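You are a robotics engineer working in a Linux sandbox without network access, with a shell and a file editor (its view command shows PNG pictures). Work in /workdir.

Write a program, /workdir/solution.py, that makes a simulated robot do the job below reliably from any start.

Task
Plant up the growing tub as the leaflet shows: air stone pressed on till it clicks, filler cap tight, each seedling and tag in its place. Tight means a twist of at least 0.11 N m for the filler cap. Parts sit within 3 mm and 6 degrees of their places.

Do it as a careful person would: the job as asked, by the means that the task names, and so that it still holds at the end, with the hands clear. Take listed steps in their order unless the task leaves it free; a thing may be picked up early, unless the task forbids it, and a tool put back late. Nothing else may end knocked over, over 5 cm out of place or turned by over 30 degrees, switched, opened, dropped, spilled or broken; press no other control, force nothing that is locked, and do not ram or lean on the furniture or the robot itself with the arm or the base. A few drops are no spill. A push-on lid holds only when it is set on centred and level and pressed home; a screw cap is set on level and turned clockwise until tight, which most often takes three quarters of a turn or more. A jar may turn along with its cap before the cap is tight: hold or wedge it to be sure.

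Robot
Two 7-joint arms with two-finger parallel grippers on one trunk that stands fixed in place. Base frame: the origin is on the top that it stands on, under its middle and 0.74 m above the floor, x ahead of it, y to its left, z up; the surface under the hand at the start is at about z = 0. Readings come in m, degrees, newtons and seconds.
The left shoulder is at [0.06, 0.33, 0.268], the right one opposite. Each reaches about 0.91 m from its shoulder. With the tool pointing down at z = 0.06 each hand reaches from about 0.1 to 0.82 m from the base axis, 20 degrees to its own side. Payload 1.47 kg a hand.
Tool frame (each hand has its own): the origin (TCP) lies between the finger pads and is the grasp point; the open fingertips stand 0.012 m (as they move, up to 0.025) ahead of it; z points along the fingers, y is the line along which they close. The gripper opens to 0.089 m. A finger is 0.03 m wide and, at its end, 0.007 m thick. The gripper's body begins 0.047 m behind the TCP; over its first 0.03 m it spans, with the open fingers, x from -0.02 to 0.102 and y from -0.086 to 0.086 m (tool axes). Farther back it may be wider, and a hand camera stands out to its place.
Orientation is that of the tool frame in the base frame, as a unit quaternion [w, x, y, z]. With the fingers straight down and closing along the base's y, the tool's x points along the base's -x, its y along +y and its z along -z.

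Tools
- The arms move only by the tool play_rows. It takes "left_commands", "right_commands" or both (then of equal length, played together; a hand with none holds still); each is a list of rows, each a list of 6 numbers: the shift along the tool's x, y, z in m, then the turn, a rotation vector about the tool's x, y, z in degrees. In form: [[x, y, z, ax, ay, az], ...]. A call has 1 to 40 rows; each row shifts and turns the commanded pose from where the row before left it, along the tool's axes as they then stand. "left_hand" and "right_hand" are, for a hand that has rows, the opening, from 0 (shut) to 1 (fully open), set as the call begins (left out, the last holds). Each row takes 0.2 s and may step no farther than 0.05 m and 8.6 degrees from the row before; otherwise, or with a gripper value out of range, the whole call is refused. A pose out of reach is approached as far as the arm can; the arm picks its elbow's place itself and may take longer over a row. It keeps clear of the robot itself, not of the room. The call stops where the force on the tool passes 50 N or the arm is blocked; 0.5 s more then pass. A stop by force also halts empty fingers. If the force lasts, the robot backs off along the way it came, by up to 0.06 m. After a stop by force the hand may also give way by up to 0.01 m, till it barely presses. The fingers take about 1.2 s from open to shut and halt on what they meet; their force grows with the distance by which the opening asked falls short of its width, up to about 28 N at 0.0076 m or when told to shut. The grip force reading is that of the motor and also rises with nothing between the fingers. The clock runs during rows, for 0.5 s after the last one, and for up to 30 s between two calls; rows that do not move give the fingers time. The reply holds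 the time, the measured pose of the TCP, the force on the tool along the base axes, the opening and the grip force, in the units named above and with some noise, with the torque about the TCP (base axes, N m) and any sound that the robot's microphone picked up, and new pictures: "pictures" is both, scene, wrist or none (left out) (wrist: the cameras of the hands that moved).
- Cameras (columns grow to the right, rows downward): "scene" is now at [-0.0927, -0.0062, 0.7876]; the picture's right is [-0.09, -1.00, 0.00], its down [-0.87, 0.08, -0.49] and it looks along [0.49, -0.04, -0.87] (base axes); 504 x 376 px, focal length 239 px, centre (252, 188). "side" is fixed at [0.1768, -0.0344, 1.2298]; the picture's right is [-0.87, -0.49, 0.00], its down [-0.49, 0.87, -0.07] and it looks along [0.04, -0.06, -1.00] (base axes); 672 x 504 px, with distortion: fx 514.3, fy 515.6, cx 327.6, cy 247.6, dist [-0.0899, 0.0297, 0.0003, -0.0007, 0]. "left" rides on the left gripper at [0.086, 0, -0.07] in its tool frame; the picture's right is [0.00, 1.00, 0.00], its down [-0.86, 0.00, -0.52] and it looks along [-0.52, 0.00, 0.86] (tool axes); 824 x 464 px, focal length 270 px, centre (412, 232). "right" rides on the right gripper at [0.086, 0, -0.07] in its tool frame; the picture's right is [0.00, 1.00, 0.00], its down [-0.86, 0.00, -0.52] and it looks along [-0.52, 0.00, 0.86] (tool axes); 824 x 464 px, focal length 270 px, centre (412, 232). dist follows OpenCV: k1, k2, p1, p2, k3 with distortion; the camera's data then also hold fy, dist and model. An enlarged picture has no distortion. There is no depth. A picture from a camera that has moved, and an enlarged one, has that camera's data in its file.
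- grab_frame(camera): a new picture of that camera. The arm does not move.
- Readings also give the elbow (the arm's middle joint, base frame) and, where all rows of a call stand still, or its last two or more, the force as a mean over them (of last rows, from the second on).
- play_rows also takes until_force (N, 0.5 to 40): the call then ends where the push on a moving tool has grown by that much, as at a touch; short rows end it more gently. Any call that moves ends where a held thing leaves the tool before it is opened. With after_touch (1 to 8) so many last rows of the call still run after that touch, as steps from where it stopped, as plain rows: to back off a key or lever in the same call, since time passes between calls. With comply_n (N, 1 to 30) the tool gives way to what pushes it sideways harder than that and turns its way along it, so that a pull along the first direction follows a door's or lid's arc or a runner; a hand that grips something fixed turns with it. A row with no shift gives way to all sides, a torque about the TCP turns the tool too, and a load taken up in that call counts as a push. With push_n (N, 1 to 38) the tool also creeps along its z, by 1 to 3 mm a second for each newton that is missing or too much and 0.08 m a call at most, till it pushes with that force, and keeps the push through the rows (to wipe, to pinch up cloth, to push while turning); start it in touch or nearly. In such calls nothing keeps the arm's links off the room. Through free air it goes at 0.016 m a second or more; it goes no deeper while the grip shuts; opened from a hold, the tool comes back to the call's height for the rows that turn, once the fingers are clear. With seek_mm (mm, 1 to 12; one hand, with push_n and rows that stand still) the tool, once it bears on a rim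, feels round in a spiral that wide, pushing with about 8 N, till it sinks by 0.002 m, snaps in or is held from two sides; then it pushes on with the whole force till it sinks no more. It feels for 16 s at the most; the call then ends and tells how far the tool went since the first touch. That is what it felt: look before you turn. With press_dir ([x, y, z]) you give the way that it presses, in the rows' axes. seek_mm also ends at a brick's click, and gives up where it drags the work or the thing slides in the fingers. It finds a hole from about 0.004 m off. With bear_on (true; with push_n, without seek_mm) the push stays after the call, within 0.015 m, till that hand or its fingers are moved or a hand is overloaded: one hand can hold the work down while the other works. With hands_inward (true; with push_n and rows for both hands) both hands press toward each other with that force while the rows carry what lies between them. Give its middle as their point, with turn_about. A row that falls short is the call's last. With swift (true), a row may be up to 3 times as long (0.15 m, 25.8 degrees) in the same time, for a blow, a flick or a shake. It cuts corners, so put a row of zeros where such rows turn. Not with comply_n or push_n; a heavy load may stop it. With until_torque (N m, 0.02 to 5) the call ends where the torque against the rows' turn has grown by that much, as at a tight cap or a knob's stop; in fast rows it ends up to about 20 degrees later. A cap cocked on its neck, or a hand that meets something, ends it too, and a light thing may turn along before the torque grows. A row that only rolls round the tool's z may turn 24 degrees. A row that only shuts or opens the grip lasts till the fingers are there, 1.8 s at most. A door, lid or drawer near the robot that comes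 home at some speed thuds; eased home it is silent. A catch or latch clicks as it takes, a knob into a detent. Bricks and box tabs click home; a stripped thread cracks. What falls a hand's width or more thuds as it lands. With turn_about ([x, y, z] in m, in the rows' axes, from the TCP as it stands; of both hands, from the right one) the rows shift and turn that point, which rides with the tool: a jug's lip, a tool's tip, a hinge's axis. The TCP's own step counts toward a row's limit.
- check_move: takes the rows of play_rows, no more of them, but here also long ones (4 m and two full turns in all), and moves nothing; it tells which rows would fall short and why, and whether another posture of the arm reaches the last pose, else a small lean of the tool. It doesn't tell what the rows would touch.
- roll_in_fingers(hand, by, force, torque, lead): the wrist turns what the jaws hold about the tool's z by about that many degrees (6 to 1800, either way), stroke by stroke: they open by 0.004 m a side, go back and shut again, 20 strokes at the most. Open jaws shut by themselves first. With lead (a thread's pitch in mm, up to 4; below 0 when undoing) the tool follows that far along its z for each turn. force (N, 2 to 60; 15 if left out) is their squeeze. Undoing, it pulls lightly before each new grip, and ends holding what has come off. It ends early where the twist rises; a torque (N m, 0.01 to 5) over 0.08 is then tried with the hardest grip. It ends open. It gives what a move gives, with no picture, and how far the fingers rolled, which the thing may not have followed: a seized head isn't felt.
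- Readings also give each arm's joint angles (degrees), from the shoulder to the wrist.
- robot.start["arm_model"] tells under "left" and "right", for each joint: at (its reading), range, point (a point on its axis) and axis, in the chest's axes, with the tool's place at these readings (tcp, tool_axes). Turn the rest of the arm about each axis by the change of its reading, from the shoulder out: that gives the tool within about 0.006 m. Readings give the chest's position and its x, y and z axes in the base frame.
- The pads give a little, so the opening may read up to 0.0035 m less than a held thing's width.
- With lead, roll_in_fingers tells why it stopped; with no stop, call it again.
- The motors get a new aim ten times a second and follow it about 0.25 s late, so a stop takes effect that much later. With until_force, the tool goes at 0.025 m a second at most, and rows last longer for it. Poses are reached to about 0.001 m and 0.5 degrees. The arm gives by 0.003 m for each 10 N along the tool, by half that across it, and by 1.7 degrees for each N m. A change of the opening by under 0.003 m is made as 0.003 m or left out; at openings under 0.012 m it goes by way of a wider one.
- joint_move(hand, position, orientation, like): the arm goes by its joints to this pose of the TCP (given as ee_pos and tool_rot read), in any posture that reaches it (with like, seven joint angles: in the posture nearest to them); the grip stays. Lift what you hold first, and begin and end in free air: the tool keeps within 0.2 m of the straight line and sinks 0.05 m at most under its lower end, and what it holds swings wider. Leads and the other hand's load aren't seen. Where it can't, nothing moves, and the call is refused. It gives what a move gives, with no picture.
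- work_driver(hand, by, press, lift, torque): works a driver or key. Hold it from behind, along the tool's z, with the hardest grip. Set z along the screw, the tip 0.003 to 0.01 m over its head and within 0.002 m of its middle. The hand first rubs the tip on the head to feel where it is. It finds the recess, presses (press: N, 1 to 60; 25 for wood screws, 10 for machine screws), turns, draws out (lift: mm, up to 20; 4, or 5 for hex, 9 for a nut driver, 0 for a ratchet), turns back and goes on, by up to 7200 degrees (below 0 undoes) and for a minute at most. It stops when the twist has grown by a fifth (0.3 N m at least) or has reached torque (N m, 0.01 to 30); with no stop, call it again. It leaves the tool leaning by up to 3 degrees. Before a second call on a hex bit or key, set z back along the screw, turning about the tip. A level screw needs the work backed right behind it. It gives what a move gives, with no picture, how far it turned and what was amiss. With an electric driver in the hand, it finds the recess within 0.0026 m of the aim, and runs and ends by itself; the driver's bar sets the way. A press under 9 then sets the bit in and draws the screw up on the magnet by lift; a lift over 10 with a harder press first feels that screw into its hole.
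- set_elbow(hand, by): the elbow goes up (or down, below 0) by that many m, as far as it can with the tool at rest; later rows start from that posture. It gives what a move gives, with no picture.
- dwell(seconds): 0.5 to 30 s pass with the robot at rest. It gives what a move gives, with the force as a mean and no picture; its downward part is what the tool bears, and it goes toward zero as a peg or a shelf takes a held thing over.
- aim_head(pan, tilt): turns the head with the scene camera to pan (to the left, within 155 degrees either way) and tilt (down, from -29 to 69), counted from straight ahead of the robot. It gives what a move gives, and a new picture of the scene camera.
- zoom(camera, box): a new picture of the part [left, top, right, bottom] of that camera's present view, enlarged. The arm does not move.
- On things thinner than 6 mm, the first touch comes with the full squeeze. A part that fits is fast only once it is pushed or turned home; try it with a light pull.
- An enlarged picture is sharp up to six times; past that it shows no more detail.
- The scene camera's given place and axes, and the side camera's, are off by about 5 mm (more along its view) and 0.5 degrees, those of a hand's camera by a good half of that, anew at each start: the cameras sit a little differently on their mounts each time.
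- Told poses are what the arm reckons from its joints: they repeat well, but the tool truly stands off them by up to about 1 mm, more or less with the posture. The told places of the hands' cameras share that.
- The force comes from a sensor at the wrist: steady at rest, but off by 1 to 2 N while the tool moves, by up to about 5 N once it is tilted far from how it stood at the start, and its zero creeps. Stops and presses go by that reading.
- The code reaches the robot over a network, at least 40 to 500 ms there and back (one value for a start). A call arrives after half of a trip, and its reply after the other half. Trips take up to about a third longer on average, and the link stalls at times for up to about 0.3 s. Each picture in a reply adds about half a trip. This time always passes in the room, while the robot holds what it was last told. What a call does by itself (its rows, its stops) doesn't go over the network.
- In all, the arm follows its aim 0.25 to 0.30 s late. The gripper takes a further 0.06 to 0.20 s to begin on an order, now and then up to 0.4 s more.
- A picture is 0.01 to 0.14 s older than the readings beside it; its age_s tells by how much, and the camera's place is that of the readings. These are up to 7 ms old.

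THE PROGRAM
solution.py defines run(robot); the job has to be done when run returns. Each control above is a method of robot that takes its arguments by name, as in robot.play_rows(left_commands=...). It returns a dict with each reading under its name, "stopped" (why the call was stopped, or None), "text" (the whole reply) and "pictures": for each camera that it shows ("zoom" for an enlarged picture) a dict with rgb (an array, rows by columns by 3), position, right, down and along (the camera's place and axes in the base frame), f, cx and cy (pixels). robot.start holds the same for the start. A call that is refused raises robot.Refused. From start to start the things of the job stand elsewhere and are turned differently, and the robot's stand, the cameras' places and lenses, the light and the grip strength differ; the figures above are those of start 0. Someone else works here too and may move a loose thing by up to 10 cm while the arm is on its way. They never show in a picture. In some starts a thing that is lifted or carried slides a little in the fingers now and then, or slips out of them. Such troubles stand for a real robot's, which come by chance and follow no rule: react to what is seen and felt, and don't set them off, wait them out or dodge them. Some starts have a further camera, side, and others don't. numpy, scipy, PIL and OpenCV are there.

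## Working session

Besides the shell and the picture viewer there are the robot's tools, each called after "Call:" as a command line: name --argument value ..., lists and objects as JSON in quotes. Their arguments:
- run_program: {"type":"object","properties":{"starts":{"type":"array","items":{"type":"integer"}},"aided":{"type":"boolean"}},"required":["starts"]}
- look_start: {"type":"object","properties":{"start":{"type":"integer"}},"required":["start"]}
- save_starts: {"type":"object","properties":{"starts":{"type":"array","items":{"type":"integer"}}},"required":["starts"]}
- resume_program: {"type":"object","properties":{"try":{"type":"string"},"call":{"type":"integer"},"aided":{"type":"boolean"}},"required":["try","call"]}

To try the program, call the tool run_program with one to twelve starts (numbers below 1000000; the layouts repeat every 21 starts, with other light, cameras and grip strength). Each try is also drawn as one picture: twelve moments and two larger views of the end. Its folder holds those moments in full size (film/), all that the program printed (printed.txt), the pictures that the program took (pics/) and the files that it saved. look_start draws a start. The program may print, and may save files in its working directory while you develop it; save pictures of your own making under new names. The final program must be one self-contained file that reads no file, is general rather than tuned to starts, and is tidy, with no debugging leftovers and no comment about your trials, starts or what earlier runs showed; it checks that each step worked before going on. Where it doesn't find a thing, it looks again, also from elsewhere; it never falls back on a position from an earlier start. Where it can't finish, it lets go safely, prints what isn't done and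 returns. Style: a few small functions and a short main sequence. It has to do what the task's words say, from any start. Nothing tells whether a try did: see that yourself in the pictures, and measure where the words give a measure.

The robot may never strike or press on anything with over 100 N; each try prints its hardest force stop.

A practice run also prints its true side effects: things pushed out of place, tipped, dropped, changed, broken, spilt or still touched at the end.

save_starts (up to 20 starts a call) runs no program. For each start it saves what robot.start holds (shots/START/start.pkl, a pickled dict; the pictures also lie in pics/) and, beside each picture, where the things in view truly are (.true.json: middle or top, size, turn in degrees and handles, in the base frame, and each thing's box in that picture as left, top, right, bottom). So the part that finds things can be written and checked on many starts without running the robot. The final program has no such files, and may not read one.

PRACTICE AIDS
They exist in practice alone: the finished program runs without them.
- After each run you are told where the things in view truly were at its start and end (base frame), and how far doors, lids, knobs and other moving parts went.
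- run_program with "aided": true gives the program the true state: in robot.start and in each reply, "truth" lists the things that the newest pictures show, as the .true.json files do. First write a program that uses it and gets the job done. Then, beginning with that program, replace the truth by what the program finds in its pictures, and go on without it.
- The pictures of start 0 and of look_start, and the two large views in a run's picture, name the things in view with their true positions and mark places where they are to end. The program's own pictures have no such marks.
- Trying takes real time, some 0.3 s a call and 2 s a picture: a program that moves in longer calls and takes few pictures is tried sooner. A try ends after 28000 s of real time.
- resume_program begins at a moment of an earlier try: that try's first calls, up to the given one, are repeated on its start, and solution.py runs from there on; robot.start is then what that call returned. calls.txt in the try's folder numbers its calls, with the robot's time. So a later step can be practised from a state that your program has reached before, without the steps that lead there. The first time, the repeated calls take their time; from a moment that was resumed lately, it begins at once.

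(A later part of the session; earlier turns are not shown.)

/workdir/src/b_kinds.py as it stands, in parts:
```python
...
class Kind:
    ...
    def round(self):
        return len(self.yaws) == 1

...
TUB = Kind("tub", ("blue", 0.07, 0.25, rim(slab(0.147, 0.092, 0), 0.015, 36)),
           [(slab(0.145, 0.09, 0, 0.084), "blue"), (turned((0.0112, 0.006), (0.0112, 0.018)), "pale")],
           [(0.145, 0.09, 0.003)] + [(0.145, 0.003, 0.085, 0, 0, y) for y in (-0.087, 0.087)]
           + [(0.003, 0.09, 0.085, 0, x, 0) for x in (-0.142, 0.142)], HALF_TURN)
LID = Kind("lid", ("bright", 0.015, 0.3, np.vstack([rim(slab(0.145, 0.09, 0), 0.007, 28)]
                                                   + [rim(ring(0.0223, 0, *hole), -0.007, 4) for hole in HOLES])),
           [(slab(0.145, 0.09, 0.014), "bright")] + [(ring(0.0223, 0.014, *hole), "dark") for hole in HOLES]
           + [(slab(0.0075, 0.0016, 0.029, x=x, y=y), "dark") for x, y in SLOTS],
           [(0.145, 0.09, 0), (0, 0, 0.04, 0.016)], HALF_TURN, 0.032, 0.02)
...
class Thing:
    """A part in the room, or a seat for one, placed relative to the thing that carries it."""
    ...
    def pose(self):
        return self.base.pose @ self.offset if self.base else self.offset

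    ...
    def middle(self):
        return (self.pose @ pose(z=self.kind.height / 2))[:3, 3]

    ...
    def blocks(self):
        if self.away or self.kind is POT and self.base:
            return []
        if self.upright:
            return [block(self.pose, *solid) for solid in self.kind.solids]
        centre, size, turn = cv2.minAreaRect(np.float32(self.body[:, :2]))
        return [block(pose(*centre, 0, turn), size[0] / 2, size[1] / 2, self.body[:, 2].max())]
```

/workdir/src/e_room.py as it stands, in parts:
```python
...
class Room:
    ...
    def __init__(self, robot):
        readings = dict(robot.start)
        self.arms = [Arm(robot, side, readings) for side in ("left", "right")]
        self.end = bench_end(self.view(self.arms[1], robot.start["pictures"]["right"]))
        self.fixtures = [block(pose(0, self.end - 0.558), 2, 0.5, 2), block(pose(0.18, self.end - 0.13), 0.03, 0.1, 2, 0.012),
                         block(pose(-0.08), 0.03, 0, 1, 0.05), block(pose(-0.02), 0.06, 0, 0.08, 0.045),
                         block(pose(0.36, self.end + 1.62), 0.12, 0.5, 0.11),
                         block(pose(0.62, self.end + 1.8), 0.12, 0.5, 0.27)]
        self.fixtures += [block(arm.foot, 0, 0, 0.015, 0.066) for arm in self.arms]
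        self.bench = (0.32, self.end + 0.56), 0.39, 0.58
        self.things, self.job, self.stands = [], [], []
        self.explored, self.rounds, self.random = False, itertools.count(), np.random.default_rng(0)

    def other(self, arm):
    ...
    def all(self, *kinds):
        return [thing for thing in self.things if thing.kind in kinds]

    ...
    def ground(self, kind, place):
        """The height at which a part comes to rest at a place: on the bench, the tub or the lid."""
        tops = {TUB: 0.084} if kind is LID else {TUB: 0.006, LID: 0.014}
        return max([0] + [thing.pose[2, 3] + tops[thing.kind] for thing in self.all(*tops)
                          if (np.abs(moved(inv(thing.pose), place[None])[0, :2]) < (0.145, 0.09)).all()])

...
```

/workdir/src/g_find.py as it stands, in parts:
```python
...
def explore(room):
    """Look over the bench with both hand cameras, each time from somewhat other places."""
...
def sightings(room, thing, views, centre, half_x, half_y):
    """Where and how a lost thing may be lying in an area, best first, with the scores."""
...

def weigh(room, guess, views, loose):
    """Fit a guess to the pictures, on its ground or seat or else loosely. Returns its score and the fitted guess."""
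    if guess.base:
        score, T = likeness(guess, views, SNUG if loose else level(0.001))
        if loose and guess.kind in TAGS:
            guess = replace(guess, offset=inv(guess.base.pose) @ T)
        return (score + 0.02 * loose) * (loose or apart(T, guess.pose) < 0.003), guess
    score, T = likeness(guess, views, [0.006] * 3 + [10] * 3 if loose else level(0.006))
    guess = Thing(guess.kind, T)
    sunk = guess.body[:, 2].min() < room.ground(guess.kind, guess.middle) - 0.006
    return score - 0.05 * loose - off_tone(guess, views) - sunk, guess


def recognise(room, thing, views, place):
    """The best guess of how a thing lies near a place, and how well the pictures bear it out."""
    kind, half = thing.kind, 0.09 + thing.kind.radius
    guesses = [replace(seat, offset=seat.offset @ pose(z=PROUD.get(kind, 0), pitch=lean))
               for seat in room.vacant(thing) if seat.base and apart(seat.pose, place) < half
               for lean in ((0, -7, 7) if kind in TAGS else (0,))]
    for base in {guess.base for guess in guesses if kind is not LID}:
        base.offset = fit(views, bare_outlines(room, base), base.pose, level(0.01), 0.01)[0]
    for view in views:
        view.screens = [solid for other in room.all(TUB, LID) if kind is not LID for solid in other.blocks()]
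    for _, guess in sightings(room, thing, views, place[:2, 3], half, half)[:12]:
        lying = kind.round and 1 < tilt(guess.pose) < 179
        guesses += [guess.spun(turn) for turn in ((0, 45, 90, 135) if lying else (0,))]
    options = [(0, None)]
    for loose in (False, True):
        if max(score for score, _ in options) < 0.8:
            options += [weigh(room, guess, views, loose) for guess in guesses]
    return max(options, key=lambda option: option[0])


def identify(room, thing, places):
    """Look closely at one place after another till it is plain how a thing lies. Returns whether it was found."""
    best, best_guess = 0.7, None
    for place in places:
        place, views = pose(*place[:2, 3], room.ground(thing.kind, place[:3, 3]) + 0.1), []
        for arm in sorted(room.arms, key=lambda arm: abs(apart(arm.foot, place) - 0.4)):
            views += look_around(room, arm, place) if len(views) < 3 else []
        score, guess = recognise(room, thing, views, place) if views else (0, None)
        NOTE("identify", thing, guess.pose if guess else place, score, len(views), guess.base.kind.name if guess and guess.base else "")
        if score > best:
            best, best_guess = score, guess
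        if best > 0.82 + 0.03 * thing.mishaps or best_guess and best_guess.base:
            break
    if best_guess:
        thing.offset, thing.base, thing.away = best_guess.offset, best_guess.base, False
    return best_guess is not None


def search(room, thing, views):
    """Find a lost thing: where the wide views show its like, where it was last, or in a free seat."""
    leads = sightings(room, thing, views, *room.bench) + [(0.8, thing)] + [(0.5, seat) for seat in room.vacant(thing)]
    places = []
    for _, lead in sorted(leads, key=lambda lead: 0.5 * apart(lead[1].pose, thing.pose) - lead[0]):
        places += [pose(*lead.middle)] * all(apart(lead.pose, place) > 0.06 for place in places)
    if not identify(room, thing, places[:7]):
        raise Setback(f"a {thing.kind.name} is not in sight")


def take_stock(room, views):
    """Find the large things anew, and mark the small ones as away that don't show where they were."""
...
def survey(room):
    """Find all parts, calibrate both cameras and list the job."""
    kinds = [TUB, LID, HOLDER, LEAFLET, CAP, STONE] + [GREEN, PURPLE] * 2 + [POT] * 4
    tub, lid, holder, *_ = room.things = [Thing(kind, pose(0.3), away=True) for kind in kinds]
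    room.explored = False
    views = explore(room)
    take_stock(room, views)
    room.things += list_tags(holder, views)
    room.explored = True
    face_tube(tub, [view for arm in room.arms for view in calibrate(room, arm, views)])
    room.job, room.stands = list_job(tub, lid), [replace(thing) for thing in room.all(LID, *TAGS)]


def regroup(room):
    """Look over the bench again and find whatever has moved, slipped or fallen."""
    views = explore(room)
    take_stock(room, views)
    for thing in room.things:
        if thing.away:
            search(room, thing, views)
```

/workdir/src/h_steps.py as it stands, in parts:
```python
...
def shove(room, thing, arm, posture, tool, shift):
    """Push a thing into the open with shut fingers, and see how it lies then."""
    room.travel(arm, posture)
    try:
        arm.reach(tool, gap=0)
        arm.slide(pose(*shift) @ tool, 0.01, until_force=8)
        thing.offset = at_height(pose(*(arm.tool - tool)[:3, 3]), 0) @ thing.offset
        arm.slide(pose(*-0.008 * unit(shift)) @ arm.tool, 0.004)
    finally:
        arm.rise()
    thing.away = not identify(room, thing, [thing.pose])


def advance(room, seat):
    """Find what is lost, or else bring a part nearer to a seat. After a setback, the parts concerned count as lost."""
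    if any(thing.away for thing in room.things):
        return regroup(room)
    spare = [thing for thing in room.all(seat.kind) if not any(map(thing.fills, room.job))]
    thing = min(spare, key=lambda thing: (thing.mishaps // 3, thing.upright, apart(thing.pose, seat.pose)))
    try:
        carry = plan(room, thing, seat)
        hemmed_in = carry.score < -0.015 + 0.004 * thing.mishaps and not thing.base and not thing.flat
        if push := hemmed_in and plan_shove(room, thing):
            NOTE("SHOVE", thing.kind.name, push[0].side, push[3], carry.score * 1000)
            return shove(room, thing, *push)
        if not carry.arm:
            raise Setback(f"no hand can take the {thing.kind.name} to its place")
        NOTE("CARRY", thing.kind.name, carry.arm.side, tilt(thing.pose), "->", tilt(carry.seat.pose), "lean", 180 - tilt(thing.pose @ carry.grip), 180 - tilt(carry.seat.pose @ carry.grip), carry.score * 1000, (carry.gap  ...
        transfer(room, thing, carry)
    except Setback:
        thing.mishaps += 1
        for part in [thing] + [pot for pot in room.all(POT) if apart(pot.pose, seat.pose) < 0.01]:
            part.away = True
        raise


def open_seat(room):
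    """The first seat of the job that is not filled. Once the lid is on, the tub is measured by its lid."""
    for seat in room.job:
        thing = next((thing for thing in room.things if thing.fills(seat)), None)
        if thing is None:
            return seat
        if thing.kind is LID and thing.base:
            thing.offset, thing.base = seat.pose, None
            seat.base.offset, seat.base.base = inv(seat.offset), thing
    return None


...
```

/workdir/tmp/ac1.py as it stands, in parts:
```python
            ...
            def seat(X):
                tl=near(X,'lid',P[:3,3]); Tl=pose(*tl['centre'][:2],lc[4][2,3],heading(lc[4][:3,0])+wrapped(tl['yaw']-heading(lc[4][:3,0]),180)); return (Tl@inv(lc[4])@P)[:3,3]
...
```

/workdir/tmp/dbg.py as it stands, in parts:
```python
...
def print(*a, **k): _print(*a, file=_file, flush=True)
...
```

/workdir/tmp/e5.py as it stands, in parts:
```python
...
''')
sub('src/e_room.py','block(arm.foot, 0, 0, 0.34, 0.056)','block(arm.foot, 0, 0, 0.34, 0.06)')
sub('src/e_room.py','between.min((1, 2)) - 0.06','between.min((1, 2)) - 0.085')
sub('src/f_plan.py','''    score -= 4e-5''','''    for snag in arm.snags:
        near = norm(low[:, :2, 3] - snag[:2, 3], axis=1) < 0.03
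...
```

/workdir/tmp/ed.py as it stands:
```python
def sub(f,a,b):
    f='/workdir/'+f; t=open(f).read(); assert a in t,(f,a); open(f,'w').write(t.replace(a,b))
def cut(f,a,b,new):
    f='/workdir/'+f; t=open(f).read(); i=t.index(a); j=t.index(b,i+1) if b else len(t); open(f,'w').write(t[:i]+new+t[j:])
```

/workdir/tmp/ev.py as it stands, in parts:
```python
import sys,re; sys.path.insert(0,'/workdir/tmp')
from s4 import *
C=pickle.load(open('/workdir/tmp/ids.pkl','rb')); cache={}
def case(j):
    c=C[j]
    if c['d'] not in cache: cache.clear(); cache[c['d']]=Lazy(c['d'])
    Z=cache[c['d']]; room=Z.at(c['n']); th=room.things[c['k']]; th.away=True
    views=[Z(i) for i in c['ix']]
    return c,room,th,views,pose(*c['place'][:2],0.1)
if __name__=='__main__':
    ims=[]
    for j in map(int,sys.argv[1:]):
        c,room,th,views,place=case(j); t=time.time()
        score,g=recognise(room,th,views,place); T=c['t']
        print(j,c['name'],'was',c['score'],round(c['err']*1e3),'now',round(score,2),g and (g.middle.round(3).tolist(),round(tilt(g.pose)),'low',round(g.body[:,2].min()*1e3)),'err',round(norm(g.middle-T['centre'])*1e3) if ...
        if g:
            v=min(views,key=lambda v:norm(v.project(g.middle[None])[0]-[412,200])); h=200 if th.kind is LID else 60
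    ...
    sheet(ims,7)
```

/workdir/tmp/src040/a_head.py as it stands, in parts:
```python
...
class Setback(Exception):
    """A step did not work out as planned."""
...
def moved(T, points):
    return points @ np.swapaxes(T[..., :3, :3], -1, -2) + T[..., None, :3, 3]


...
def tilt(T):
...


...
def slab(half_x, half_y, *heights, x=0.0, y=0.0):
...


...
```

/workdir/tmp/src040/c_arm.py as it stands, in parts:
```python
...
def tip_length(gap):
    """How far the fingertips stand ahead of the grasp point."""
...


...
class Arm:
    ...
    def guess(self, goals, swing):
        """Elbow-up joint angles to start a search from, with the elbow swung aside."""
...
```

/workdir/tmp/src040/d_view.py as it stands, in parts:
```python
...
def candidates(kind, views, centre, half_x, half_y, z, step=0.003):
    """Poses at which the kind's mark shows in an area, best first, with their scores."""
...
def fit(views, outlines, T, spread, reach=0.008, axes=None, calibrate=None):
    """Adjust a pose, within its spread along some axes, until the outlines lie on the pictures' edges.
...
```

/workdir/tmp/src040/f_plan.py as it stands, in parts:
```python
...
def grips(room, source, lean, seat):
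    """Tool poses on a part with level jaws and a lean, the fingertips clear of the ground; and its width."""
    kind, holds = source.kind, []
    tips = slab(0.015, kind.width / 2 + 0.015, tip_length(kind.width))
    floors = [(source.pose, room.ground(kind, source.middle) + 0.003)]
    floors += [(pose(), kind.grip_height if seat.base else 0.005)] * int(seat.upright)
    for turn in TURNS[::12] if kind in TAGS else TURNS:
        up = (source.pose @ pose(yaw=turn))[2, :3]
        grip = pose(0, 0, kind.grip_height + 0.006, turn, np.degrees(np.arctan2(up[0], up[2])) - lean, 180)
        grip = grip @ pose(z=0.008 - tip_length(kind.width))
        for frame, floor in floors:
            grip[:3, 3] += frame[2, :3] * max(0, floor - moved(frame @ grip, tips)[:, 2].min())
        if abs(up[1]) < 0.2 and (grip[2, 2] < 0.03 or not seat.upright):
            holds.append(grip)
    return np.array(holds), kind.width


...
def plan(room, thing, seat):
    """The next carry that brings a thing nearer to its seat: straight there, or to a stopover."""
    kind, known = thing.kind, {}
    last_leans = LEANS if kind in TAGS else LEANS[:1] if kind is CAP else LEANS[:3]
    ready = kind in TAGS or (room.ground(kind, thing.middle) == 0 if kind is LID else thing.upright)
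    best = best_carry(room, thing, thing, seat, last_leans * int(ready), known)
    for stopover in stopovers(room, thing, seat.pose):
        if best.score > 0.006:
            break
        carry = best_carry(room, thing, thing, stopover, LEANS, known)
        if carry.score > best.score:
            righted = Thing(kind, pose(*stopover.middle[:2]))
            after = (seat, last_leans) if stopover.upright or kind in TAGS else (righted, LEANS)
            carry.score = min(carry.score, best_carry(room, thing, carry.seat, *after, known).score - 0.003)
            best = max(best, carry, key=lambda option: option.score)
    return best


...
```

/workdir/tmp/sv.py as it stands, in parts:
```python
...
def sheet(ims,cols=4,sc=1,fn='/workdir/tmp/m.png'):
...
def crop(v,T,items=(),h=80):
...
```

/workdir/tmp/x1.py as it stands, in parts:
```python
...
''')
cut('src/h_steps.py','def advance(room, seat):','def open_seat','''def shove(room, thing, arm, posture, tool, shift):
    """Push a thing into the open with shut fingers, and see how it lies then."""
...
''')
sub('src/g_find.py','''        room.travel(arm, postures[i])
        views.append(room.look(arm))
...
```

```bash
cd /workdir; python3 - <<'E'
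import sys; sys.path.insert(0,'tmp')
from ed import *
sub('src/g_find.py','''def weigh(room''','''def leaning_lids(views, place):
    """Guesses for a lid that may have come down on the edge of something."""
    for _, T in candidates(LID, views, place[:2, 3], 0.25, 0.25, 0.045)[:3]:
        for outlines, reach in ((LID.outlines[:1], 0.04), (LID.outlines[:5], 0.02)):
            T = fit(views, outlines, T, [0.03] * 3 + [15] * 3, reach)[0]
        yield Thing(LID, T)


def weigh(room''')
sub('src/g_find.py','''    options = [(0, None)]
    for loose in (False, True):
        if max(score for score, _ in options) < 0.8:
            options += [weigh(room, guess, views, loose) for guess in guesses]
    return''','''    options = [(0, None)] + [weigh(room, guess, views, False) for guess in guesses]
    if max(score for score, _ in options) < 0.8:
        guesses += leaning_lids(views, place) if kind is LID else []
        options += [weigh(room, guess, views, True) for guess in guesses]
    return''')
sub('src/g_find.py','''room.ground(guess.kind, guess.middle) - 0.006
''','''room.ground(guess.kind, guess.middle) - 0.006 and guess.kind is not LID
''')
sub('src/g_find.py','room.ground(thing.kind, place[:3, 3]) + 0.1), []','room.ground(thing.kind, place[:3, 3]) + 0.09 + thing.kind.radius / 2), []')
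sub('src/g_find.py','''    if not identify(room, thing, places[:7]):
        raise Setback(f"a {thing.kind.name} is not in sight")
''','''    identify(room, thing, places[:7])
''')
cut('src/g_find.py','def regroup(',None,'''def regroup(room, needed):
    """Look over the bench again and find whatever has moved, slipped or fallen."""
    views = explore(room)
    take_stock(room, views)
    for thing in room.things:
        if thing.away:
            search(room, thing, views)
    room.in_doubt = False
    if any(thing.away for thing in room.all(needed)):
        raise Setback(f"a {needed.name} is not in sight")
''')
sub('src/g_find.py','''    room.explored = True
''','''    room.explored, room.in_doubt = True, any(thing.away for thing in room.things)
''')
sub('src/e_room.py','''        self.explored, self.rounds, self.random = False, itertools.count(), np.random.default_rng(0)
''','''        self.explored, self.in_doubt = False, False
        self.rounds, self.random = itertools.count(), np.random.default_rng(0)
''')
sub('src/h_steps.py','''    if any(thing.away for thing in room.things):
        return regroup(room)
    spare = [thing for thing in room.all(seat.kind) if not any(map(thing.fills, room.job))]
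''','''    spare = [thing for thing in room.all(seat.kind) if not thing.away and not any(map(thing.fills, room.job))]
    if room.in_doubt or not spare:
        return regroup(room, seat.kind)
''')
sub('src/h_steps.py','''        thing.mishaps += 1
''','''        thing.mishaps += 1
        room.in_doubt = True
''')
sub('src/h_steps.py','''    thing.away = not identify(room, thing, [thing.pose])
''','''    if not identify(room, thing, [thing.pose]):
        raise Setback(f"the {thing.kind.name} is not where it was pushed")
''')
sub('src/h_steps.py','if thing.kind is LID and thing.base:','if thing.kind is LID and not seat.base.base:')
sub('src/f_plan.py','kind.grip_height if seat.base else 0.005','kind.grip_height if seat.base or kind is LID else 0.005')
sub('src/f_plan.py','ready = kind in TAGS or (room.ground(kind, thing.middle) == 0 if kind is LID else thing.upright)','ready = kind in TAGS or thing.upright and not (kind is LID and room.ground(kind, thing.middle))')
E
cat > tmp/v.py <<'E'
import sys; sys.path.insert(0,'/workdir/tmp')
from ev import *
for j in (101,105,109,76,77):
    c,room,th,views,place=case(j); t0=time.time(); s,g=recognise(room,th,views,place)
    print(j,s,g.middle,tilt(g.pose),g.base,c['t']['centre'],time.time()-t0)
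    th.offset,th.base,th.away=g.offset,g.base,False
    if j!=77:
        k=plan(room,th,room.job[1]); print('  plan',k.score,k.arm and (k.arm.side,k.seat.pose[:3,3],180-tilt(th.pose@k.grip),180-tilt(k.seat.pose@k.grip),moved(k.grip,slab(.015,.02,tip_length(.032)))[:,2].min()),time.time()-t0)
E
python3 tmp/v.py; cat tmp/ev3_0.txt | awk '{ if ($(NF-5)<0.86 || $(NF-3)>4) print }' | head -50; wc -l tmp/ev3_*.txt
```

```text
101 0.914774554917142 [ 0.391 -0.021  0.068] 17.258076730920344 None [0.39, -0.021, 0.067] 45.68614435195923
  plan 0.01097532322431332 ('left', array([0.391, 0.065, 0.   ]), np.float64(8.327567513209232), np.float64(15.169810157717905), np.float64(0.02)) 46.12994623184204
105 0.9305326726188795 [ 0.391 -0.021  0.067] 17.371997638914635 None [0.39, -0.021, 0.067] 41.80361866950989
  plan 0.01097532322431332 ('left', array([0.391, 0.065, 0.   ]), np.float64(8.330206220502305), np.float64(15.298800714778139), np.float64(0.020000000000000004)) 42.106802463531494
109 0.8222414317938034 [ 0.394 -0.005  0.065] 16.38723604673602 None [0.393, -0.007, 0.065] 54.68760323524475
  plan 0.010975124201501464 ('left', array([0.391, 0.065, 0.   ]), np.float64(11.36479404696135), np.float64(11.884675770787481), np.float64(0.020000000000000007)) 55.10956144332886
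76 0.9874053603390477 [0.331 0.404 0.02 ] 0.0 None [0.332, 0.404, 0.02] 10.043791770935059
  plan 0.013963721844048016 ('left', array([0.329, 0.075, 0.075]), np.float64(0.0), np.float64(8.537736562175269e-07), np.float64(0.02)) 10.312852621078491
77 0.9855181450999083 [0.329 0.075 0.095] 8.537736462515939e-07 Thing(kind=Kind(name='tub', mark=('blue', 0.07, 0.25, array([[[-0.132,  0.079,  0.   ],
        [-0.162,  0.079,  0.   ]],

       [[-0.132,  0.052,  0.   ],
        [-0.162,  0.052,  0.   ]],

       [[-0.132,  0.026,  0.   ],
        [-0.162,  0.026,  0.   ]],

       [[-0.132, -0.001,  0.   ],
        [-0.162, -0.001,  0.   ]],

       [[-0.132, -0.027,  0.   ],
        [-0.162, -0.027,  0.   ]],

       [[-0.132, -0.054,  0.   ],
        [-0.162, -0.054,  0.   ]],

       [[-0.132, -0.081,  0.   ],
        [-0.162, -0.081,  0.   ]],

       [[-0.132, -0.077,  0.   ],
        [-0.132, -0.107,  0.   ]],

       [[-0.105, -0.077,  0.   ],
        [-0.105, -0.107,  0.   ]],

       [[-0.079, -0.077,  0.   ],
        [-0.079, -0.107,  0.   ]],

       [[-0.052, -0.077,  0.   ],
        [-0.052, -0.107,  0.   ]],

       [[-0.026, -0.077,  0.   ],
        [-0.026, -0.107,  0.   ]],

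       [[ 0.001, -0.077,  0.   ],
        [ 0.001, -0.107,  0.   ]],

       [[ 0.027, -0.077,  0.   ],
        [ 0.027, -0.107,  0.   ]],

       [[ 0.054, -0.077,  0.   ],
        [ 0.054, -0.107,  0.   ]],

       [[ 0.081, -0.077,  0.   ],
        [ 0.081, -0.107,  0.   ]],

       [[ 0.107, -0.077,  0.   ],
        [ 0.107, -0.107,  0.   ]],

       [[ 0.134, -0.077,  0.   ],
        [ 0.134, -0.107,  0.   ]],

       [[ 0.132, -0.079,  0.   ],
        [ 0.162, -0.079,  0.   ]],

       [[ 0.132, -0.052,  0.   ],
        [ 0.162, -0.052,  0.   ]],

       [[ 0.132, -0.026,  0.   ],
        [ 0.162, -0.026,  0.   ]],

       [[ 0.132,  0.001,  0.   ],
        [ 0.162,  0.001,  0.   ]],

       [[ 0.132,  0.027,  0.   ],
        [ 0.162,  0.027,  0.   ]],

       [[ 0.132,  0.054,  0.   ],
        [ 0.162,  0.054,  0.   ]],

       [[ 0.132,  0.081,  0.   ],
        [ 0.162,  0.081,  0.   ]],

       [[ 0.132,  0.077,  0.   ],
        [ 0.132,  0.107,  0.   ]],

       [[ 0.105,  0.077,  0.   ],
        [ 0.105,  0.107,  0.   ]],

       [[ 0.079,  0.077,  0.   ],
        [ 0.079,  0.107,  0.   ]],

       [[ 0.052,  0.077,  0.   ],
        [ 0.052,  0.107,  0.   ]],

       [[ 0.026,  0.077,  0.   ],
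        [ 0.026,  0.107,  0.   ]],

       [[-0.001,  0.077,  0.   ],
        [-0.001,  0.107,  0.   ]],

       [[-0.028,  0.077,  0.   ],
        [-0.028,  0.107,  0.   ]],

       [[-0.054,  0.077,  0.   ],
        [-0.054,  0.107,  0.   ]],

       [[-0.081,  0.077,  0.   ],
        [-0.081,  0.107,  0.   ]],

       [[-0.107,  0.077,  0.   ],
        [-0.107,  0.107,  0.   ]],

       [[-0.134,  0.077,  0.   ],
        [-0.134,  0.107,  0.   ]]])), outlines=[(array([[-0.145, -0.09 ,  0.   ],
       [-0.145, -0.09 ,  0.084],
       [-0.145,  0.09 ,  0.   ],
       [-0.145,  0.09 ,  0.084],
       [ 0.145, -0.09 ,  0.   ],
       [ 0.145, -0.09 ,  0.084],
       [ 0.145,  0.09 ,  0.   ],
       [ 0.145,  0.09 ,  0.084]]), 'blue'), (array([[ 0.011,  0.   ,  0.006],
       [ 0.011,  0.002,  0.006],
       [ 0.011,  0.003,  0.006],
       [ 0.01 ,  0.005,  0.006],
       [ 0.009,  0.007,  0.006],
       [ 0.008,  0.008,  0.006],
       [ 0.007,  0.009,  0.006],
       [ 0.005,  0.01 ,  0.006],
       [ 0.003,  0.011,  0.006],
       [ 0.002,  0.011,  0.006],
       [ 0.   ,  0.011,  0.006],
       [-0.002,  0.011,  0.006],
       [-0.003,  0.011,  0.006],
       [-0.005,  0.01 ,  0.006],
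       [-0.007,  0.009,  0.006],
       [-0.008,  0.008,  0.006],
       [-0.009,  0.007,  0.006],
       [-0.01 ,  0.005,  0.006],
       [-0.011,  0.003,  0.006],
       [-0.011,  0.002,  0.006],
       [-0.011,  0.   ,  0.006],
       [-0.011, -0.002,  0.006],
       [-0.011, -0.003,  0.006],
       [-0.01 , -0.005,  0.006],
       [-0.009, -0.007,  0.006],
       [-0.008, -0.008,  0.006],
       [-0.007, -0.009,  0.006],
       [-0.005, -0.01 ,  0.006],
       [-0.003, -0.011,  0.006],
       [-0.002, -0.011,  0.006],
       [-0.   , -0.011,  0.006],
       [ 0.002, -0.011,  0.006],
       [ 0.003, -0.011,  0.006],
       [ 0.005, -0.01 ,  0.006],
       [ 0.007, -0.009,  0.006],
       [ 0.008, -0.008,  0.006],
       [ 0.009, -0.007,  0.006],
       [ 0.01 , -0.005,  0.006],
       [ 0.011, -0.003,  0.006],
       [ 0.011, -0.002,  0.006],
       [ 0.011,  0.   ,  0.018],
       [ 0.011,  0.002,  0.018],
       [ 0.011,  0.003,  0.018],
       [ 0.01 ,  0.005,  0.018],
       [ 0.009,  0.007,  0.018],
       [ 0.008,  0.008,  0.018],
       [ 0.007,  0.009,  0.018],
       [ 0.005,  0.01 ,  0.018],
       [ 0.003,  0.011,  0.018],
       [ 0.002,  0.011,  0.018],
       [ 0.   ,  0.011,  0.018],
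       [-0.002,  0.011,  0.018],
       [-0.003,  0.011,  0.018],
       [-0.005,  0.01 ,  0.018],
       [-0.007,  0.009,  0.018],
       [-0.008,  0.008,  0.018],
       [-0.009,  0.007,  0.018],
       [-0.01 ,  0.005,  0.018],
       [-0.011,  0.003,  0.018],
       [-0.011,  0.002,  0.018],
       [-0.011,  0.   ,  0.018],
       [-0.011, -0.002,  0.018],
       [-0.011, -0.003,  0.018],
       [-0.01 , -0.005,  0.018],
       [-0.009, -0.007,  0.018],
       [-0.008, -0.008,  0.018],
       [-0.007, -0.009,  0.018],
       [-0.005, -0.01 ,  0.018],
       [-0.003, -0.011,  0.018],
       [-0.002, -0.011,  0.018],
       [-0.   , -0.011,  0.018],
       [ 0.002, -0.011,  0.018],
       [ 0.003, -0.011,  0.018],
       [ 0.005, -0.01 ,  0.018],
       [ 0.007, -0.009,  0.018],
       [ 0.008, -0.008,  0.018],
       [ 0.009, -0.007,  0.018],
       [ 0.01 , -0.005,  0.018],
       [ 0.011, -0.003,  0.018],
       [ 0.011, -0.002,  0.018]]), 'pale')], solids=[(0.145, 0.09, 0.003), (0.145, 0.003, 0.085, 0, 0, -0.087), (0.145, 0.003, 0.085, 0, 0, 0.087), (0.003, 0.09, 0.085, 0, -0.142, 0), (0.003, 0.09, 0.085, 0, 0.142, 0)], yaws=(0, 4, 8, 12, 16, 20, 24, 28, 32, 36, 40, 44, 48, 52, 56, 60, 64, 68, 72, 76, 80, 84, 88, 92, 96, 100, 104, 108, 112, 116, 120, 124, 128, 132, 136, 140, 144, 148, 152, 156, 160, 164, 168, 172, 176), width=0.0, grip_height=0.0, rests=(0,), sign=None, tone=None), offset=array([[ 1.   ,  0.   ,  0.   ,  0.   ],
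       [ 0.   ,  1.   ,  0.   ,  0.   ],
       [ 0.   ,  0.   ,  1.   , -0.075],
       [ 0.   ,  0.   ,  0.   ,  1.   ]]), base=Thing(kind=Kind(name='lid', mark=('bright', 0.015, 0.3, array([[[-0.138,  0.073,  0.   ],
        [-0.152,  0.073,  0.   ]],

       [[-0.138,  0.04 ,  0.   ],
        [-0.152,  0.04 ,  0.   ]],

       [[-0.138,  0.006,  0.   ],
        [-0.152,  0.006,  0.   ]],

       [[-0.138, -0.027,  0.   ],
        [-0.152, -0.027,  0.   ]],

       [[-0.138, -0.061,  0.   ],
        [-0.152, -0.061,  0.   ]],

       [[-0.14 , -0.083,  0.   ],
        [-0.14 , -0.097,  0.   ]],

       [[-0.107, -0.083,  0.   ],
        [-0.107, -0.097,  0.   ]],

       [[-0.073, -0.083,  0.   ],
        [-0.073, -0.097,  0.   ]],

       [[-0.04 , -0.083,  0.   ],
        [-0.04 , -0.097,  0.   ]],

       [[-0.006, -0.083,  0.   ],
        [-0.006, -0.097,  0.   ]],

       [[ 0.027, -0.083,  0.   ],
        [ 0.027, -0.097,  0.   ]],

       [[ 0.061, -0.083,  0.   ],
        [ 0.061, -0.097,  0.   ]],

       [[ 0.095, -0.083,  0.   ],
        [ 0.095, -0.097,  0.   ]],

       [[ 0.128, -0.083,  0.   ],
        [ 0.128, -0.097,  0.   ]],

       [[ 0.138, -0.073,  0.   ],
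        [ 0.152, -0.073,  0.   ]],

       [[ 0.138, -0.04 ,  0.   ],
        [ 0.152, -0.04 ,  0.   ]],

       [[ 0.138, -0.006,  0.   ],
        [ 0.152, -0.006,  0.   ]],

       [[ 0.138,  0.027,  0.   ],
        [ 0.152,  0.027,  0.   ]],

       [[ 0.138,  0.061,  0.   ],
        [ 0.152,  0.061,  0.   ]],

       [[ 0.14 ,  0.083,  0.   ],
        [ 0.14 ,  0.097,  0.   ]],

       [[ 0.107,  0.083,  0.   ],
        [ 0.107,  0.097,  0.   ]],

       [[ 0.073,  0.083,  0.   ],
        [ 0.073,  0.097,  0.   ]],

       [[ 0.04 ,  0.083,  0.   ],
        [ 0.04 ,  0.097,  0.   ]],

       [[ 0.006,  0.083,  0.   ],
        [ 0.006,  0.097,  0.   ]],

       [[-0.028,  0.083,  0.   ],
        [-0.028,  0.097,  0.   ]],

       [[-0.061,  0.083,  0.   ],
        [-0.061,  0.097,  0.   ]],

       [[-0.095,  0.083,  0.   ],
        [-0.095,  0.097,  0.   ]],

       [[-0.128,  0.083,  0.   ],
        [-0.128,  0.097,  0.   ]],

       [[ 0.087,  0.063,  0.   ],
        [ 0.076,  0.054,  0.   ]],

       [[ 0.046,  0.064,  0.   ],
        [ 0.055,  0.053,  0.   ]],

       [[ 0.045,  0.023,  0.   ],
        [ 0.056,  0.032,  0.   ]],

       [[ 0.086,  0.022,  0.   ],
        [ 0.077,  0.033,  0.   ]],

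       [[ 0.087, -0.023,  0.   ],
        [ 0.076, -0.032,  0.   ]],

       [[ 0.046, -0.022,  0.   ],
        [ 0.055, -0.033,  0.   ]],

       [[ 0.046, -0.064,  0.   ],
        [ 0.055, -0.053,  0.   ]],

       [[ 0.086, -0.064,  0.   ],
        [ 0.077, -0.053,  0.   ]],

       [[-0.045,  0.063,  0.   ],
        [-0.056,  0.054,  0.   ]],

       [[-0.086,  0.064,  0.   ],
        [-0.077,  0.053,  0.   ]],

       [[-0.086,  0.022,  0.   ],
        [-0.077,  0.033,  0.   ]],

       [[-0.046,  0.022,  0.   ],
        [-0.055,  0.033,  0.   ]],

       [[-0.046, -0.022,  0.   ],
        [-0.055, -0.033,  0.   ]],

       [[-0.086, -0.022,  0.   ],
        [-0.077, -0.033,  0.   ]],

       [[-0.086, -0.064,  0.   ],
        [-0.077, -0.053,  0.   ]],

       [[-0.046, -0.064,  0.   ],
        [-0.055, -0.053,  0.   ]]])), outlines=[(array([[-0.145, -0.09 ,  0.014],
       [-0.145,  0.09 ,  0.014],
       [ 0.145, -0.09 ,  0.014],
       [ 0.145,  0.09 ,  0.014]]), 'bright'), (array([[0.088, 0.043, 0.014],
       [0.088, 0.046, 0.014],
       [0.087, 0.05 , 0.014],
       [0.086, 0.053, 0.014],
       [0.084, 0.056, 0.014],
       [0.082, 0.059, 0.014],
       [0.079, 0.061, 0.014],
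       [0.076, 0.063, 0.014],
       [0.073, 0.064, 0.014],
       [0.069, 0.065, 0.014],
       [0.066, 0.065, 0.014],
       [0.063, 0.065, 0.014],
       [0.059, 0.064, 0.014],
       [0.056, 0.063, 0.014],
       [0.053, 0.061, 0.014],
       [0.05 , 0.059, 0.014],
       [0.048, 0.056, 0.014],
       [0.046, 0.053, 0.014],
       [0.045, 0.05 , 0.014],
       [0.044, 0.046, 0.014],
       [0.044, 0.043, 0.014],
       [0.044, 0.04 , 0.014],
       [0.045, 0.036, 0.014],
       [0.046, 0.033, 0.014],
       [0.048, 0.03 , 0.014],
       [0.05 , 0.027, 0.014],
       [0.053, 0.025, 0.014],
       [0.056, 0.023, 0.014],
       [0.059, 0.022, 0.014],
       [0.063, 0.021, 0.014],
       [0.066, 0.021, 0.014],
       [0.069, 0.021, 0.014],
       [0.073, 0.022, 0.014],
       [0.076, 0.023, 0.014],
       [0.079, 0.025, 0.014],
       [0.082, 0.027, 0.014],
       [0.084, 0.03 , 0.014],
       [0.086, 0.033, 0.014],
       [0.087, 0.036, 0.014],
       [0.088, 0.04 , 0.014]]), 'dark'), (array([[ 0.088, -0.043,  0.014],
       [ 0.088, -0.04 ,  0.014],
       [ 0.087, -0.036,  0.014],
       [ 0.086, -0.033,  0.014],
       [ 0.084, -0.03 ,  0.014],
       [ 0.082, -0.027,  0.014],
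       [ 0.079, -0.025,  0.014],
       [ 0.076, -0.023,  0.014],
       [ 0.073, -0.022,  0.014],
       [ 0.069, -0.021,  0.014],
       [ 0.066, -0.021,  0.014],
       [ 0.063, -0.021,  0.014],
       [ 0.059, -0.022,  0.014],
       [ 0.056, -0.023,  0.014],
       [ 0.053, -0.025,  0.014],
       [ 0.05 , -0.027,  0.014],
       [ 0.048, -0.03 ,  0.014],
       [ 0.046, -0.033,  0.014],
       [ 0.045, -0.036,  0.014],
       [ 0.044, -0.04 ,  0.014],
       [ 0.044, -0.043,  0.014],
       [ 0.044, -0.046,  0.014],
       [ 0.045, -0.05 ,  0.014],
       [ 0.046, -0.053,  0.014],
       [ 0.048, -0.056,  0.014],
       [ 0.05 , -0.059,  0.014],
       [ 0.053, -0.061,  0.014],
       [ 0.056, -0.063,  0.014],
       [ 0.059, -0.064,  0.014],
       [ 0.063, -0.065,  0.014],
       [ 0.066, -0.065,  0.014],
       [ 0.069, -0.065,  0.014],
       [ 0.073, -0.064,  0.014],
       [ 0.076, -0.063,  0.014],
       [ 0.079, -0.061,  0.014],
       [ 0.082, -0.059,  0.014],
       [ 0.084, -0.056,  0.014],
       [ 0.086, -0.053,  0.014],
       [ 0.087, -0.05 ,  0.014],
       [ 0.088, -0.046,  0.014]]), 'dark'), (array([[-0.044,  0.043,  0.014],
       [-0.044,  0.046,  0.014],
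       [-0.045,  0.05 ,  0.014],
       [-0.046,  0.053,  0.014],
       [-0.048,  0.056,  0.014],
       [-0.05 ,  0.059,  0.014],
       [-0.053,  0.061,  0.014],
       [-0.056,  0.063,  0.014],
       [-0.059,  0.064,  0.014],
       [-0.063,  0.065,  0.014],
       [-0.066,  0.065,  0.014],
       [-0.069,  0.065,  0.014],
       [-0.073,  0.064,  0.014],
       [-0.076,  0.063,  0.014],
       [-0.079,  0.061,  0.014],
       [-0.082,  0.059,  0.014],
       [-0.084,  0.056,  0.014],
       [-0.086,  0.053,  0.014],
       [-0.087,  0.05 ,  0.014],
       [-0.088,  0.046,  0.014],
       [-0.088,  0.043,  0.014],
       [-0.088,  0.04 ,  0.014],
       [-0.087,  0.036,  0.014],
       [-0.086,  0.033,  0.014],
       [-0.084,  0.03 ,  0.014],
       [-0.082,  0.027,  0.014],
       [-0.079,  0.025,  0.014],
       [-0.076,  0.023,  0.014],
       [-0.073,  0.022,  0.014],
       [-0.069,  0.021,  0.014],
       [-0.066,  0.021,  0.014],
       [-0.063,  0.021,  0.014],
       [-0.059,  0.022,  0.014],
       [-0.056,  0.023,  0.014],
       [-0.053,  0.025,  0.014],
       [-0.05 ,  0.027,  0.014],
       [-0.048,  0.03 ,  0.014],
       [-0.046,  0.033,  0.014],
       [-0.045,  0.036,  0.014],
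       [-0.044,  0.04 ,  0.014]]), 'dark'), (array([[-0.044, -0.043,  0.014],
       [-0.044, -0.04 ,  0.014],
       [-0.045, -0.036,  0.014],
       [-0.046, -0.033,  0.014],
       [-0.048, -0.03 ,  0.014],
       [-0.05 , -0.027,  0.014],
       [-0.053, -0.025,  0.014],
       [-0.056, -0.023,  0.014],
       [-0.059, -0.022,  0.014],
       [-0.063, -0.021,  0.014],
       [-0.066, -0.021,  0.014],
       [-0.069, -0.021,  0.014],
       [-0.073, -0.022,  0.014],
       [-0.076, -0.023,  0.014],
       [-0.079, -0.025,  0.014],
       [-0.082, -0.027,  0.014],
       [-0.084, -0.03 ,  0.014],
       [-0.086, -0.033,  0.014],
       [-0.087, -0.036,  0.014],
       [-0.088, -0.04 ,  0.014],
       [-0.088, -0.043,  0.014],
       [-0.088, -0.046,  0.014],
       [-0.087, -0.05 ,  0.014],
       [-0.086, -0.053,  0.014],
       [-0.084, -0.056,  0.014],
       [-0.082, -0.059,  0.014],
       [-0.079, -0.061,  0.014],
       [-0.076, -0.063,  0.014],
       [-0.073, -0.064,  0.014],
       [-0.069, -0.065,  0.014],
       [-0.066, -0.065,  0.014],
       [-0.063, -0.065,  0.014],
       [-0.059, -0.064,  0.014],
       [-0.056, -0.063,  0.014],
       [-0.053, -0.061,  0.014],
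       [-0.05 , -0.059,  0.014],
       [-0.048, -0.056,  0.014],
       [-0.046, -0.053,  0.014],
       [-0.045, -0.05 ,  0.014],
       [-0.044, -0.046,  0.014]]), 'dark'), (array([[0.114, 0.041, 0.029],
       [0.114, 0.045, 0.029],
       [0.13 , 0.041, 0.029],
       [0.13 , 0.045, 0.029]]), 'dark'), (array([[ 0.114, -0.045,  0.029],
       [ 0.114, -0.041,  0.029],
       [ 0.13 , -0.045,  0.029],
       [ 0.13 , -0.041,  0.029]]), 'dark'), (array([[-0.13 ,  0.041,  0.029],
       [-0.13 ,  0.045,  0.029],
       [-0.114,  0.041,  0.029],
       [-0.114,  0.045,  0.029]]), 'dark'), (array([[-0.13 , -0.045,  0.029],
       [-0.13 , -0.041,  0.029],
       [-0.114, -0.045,  0.029],
       [-0.114, -0.041,  0.029]]), 'dark')], solids=[(0.145, 0.09, 0), (0, 0, 0.04, 0.016)], yaws=(0, 4, 8, 12, 16, 20, 24, 28, 32, 36, 40, 44, 48, 52, 56, 60, 64, 68, 72, 76, 80, 84, 88, 92, 96, 100, 104, 108, 112, 116, 120, 124, 128, 132, 136, 140, 144, 148, 152, 156, 160, 164, 168, 172, 176), width=0.032, grip_height=0.02, rests=(0,), sign=None, tone=None), offset=array([[-0.988,  0.153,  0.   ,  0.329],
       [-0.153, -0.988,  0.   ,  0.075],
       [ 0.   ,  0.   ,  1.   ,  0.075],
       [ 0.   ,  0.   ,  0.   ,  1.   ]]), base=None, away=True, mishaps=0), away=np.False_, mishaps=0) [0.329, 0.075, 0.095] 12.502283573150635
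3 net pot was 0.93 52 now 0.93 err 52 0 74 False
5 white tag was 0.84 1 now 0.84 err 1 90 90 False
8 white tag was 0.87 1 now 0.48 err 47 5 90 False
9 white tag was 0.86 1 now 0.45 err 229 14 90 False
43 net pot was 1.0 86 now 0.9 err 27 180 0 False
48 orange tag was 0.8 1 now 0.83 err 1 1 0 True
50 white tag was 0.76 1 now 0.77 err 1 0 0 True
52 net pot was 0.74 1 now 0.7 err 26 74 74 False
57 net pot was 0.84 1 now 0.84 err 0 74 74 False
34 tmp/ev3_0.txt
```

```bash
cd /workdir; cat > tmp/v.py <<'E'
import sys; sys.path.insert(0,'/workdir/tmp')
from ev import *
ims=[]
for j in (5,8,9,207,210):
    c,room,th,views,place=case(j); P=np.array(c['t']['centre']); print(j,c['d'],c['n'],P,c['t']['tilt'],'place',place[:2,3].round(3),'ground',room.ground(th.kind,P),'others',[(o.kind.name,o.middle.round(3).tolist(),o.away) for o in room.things if norm((o.middle-P)[:2])<.04])
    for scr in (0,1):
        for v in views: v.screens=[s for o in room.all(TUB,LID) for s in o.blocks()]*scr
        S=sightings(room,th,views,place[:2,3],.105,.105); print('  screens',scr,len(S),[(i,round(float(s),2),round(tilt(g.pose))) for i,(s,g) in enumerate(S) if norm(g.middle-P)<.025],[round(float(s),2) for s,g in S[:12:2]])
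    for v in views: ims.append(cv2.resize(crop(v,pose(*P),[],60),(200,200)))
sheet(ims,6)
E
python3 tmp/v.py
```

```text
5 027_start55 850 [ 0.417 -0.191  0.001] 90 place [ 0.388 -0.192] ground 0 others [('white tag', [0.388, -0.193, 0.311], True)]
  screens 0 58 [(8, 0.62, 90), (9, 0.62, 90), (14, 0.49, 78), (15, 0.49, 78)] [0.85, 0.74, 0.73, 0.66, 0.62, 0.51]
  screens 1 58 [(8, 0.62, 90), (9, 0.62, 90), (14, 0.49, 78), (15, 0.49, 78)] [0.85, 0.74, 0.73, 0.66, 0.62, 0.51]
8 027_start55 954 [ 0.417 -0.191  0.001] 90 place [ 0.346 -0.143] ground 0 others [('white tag', [0.417, -0.192, 0.001], True)]
  screens 0 105 [(16, 0.6, 90), (17, 0.6, 90), (30, 0.5, 90), (46, 0.42, 78), (47, 0.42, 78)] [0.73, 0.73, 0.72, 0.71, 0.69, 0.68]
  screens 1 104 [(14, 0.6, 90), (15, 0.6, 90), (40, 0.42, 78), (41, 0.42, 78)] [0.73, 0.73, 0.72, 0.71, 0.69, 0.64]
9 027_start55 1016 [ 0.417 -0.191  0.001] 90 place [ 0.345 -0.143] ground 0 others [('white tag', [0.417, -0.192, 0.001], True)]
  screens 0 105 [(14, 0.61, 90), (15, 0.61, 90), (38, 0.43, 78), (39, 0.43, 78)] [0.79, 0.75, 0.72, 0.71, 0.69, 0.68]
  screens 1 98 [(12, 0.61, 90), (13, 0.61, 90), (36, 0.43, 78), (37, 0.43, 78)] [0.79, 0.75, 0.72, 0.71, 0.69, 0.66]
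207 027_start70 1242 [ 0.29  -0.515  0.013] 77 place [ 0.288 -0.517] ground 0 others [('white tag', [0.288, -0.517, 0.248], True)]
  screens 0 46 [(31, 0.29, 78), (38, 0.27, 78), (39, 0.27, 78)] [0.6, 0.58, 0.54, 0.53, 0.5, 0.46]
  screens 1 46 [(31, 0.29, 78), (36, 0.27, 78), (37, 0.27, 78)] [0.65, 0.6, 0.54, 0.53, 0.5, 0.46]
210 027_start70 1307 [ 0.29  -0.515  0.013] 77 place [ 0.208 -0.432] ground 0 others [('white tag', [0.288, -0.517, 0.248], True)]
  screens 0 80 [(58, 0.35, 78), (59, 0.35, 78), (78, 0.27, 78), (79, 0.27, 78)] [0.81, 0.79, 0.78, 0.75, 0.75, 0.69]
  screens 1 77 [(57, 0.35, 78), (58, 0.35, 78), (69, 0.27, 78), (70, 0.27, 78)] [0.82, 0.81, 0.78, 0.75, 0.75, 0.69]
```

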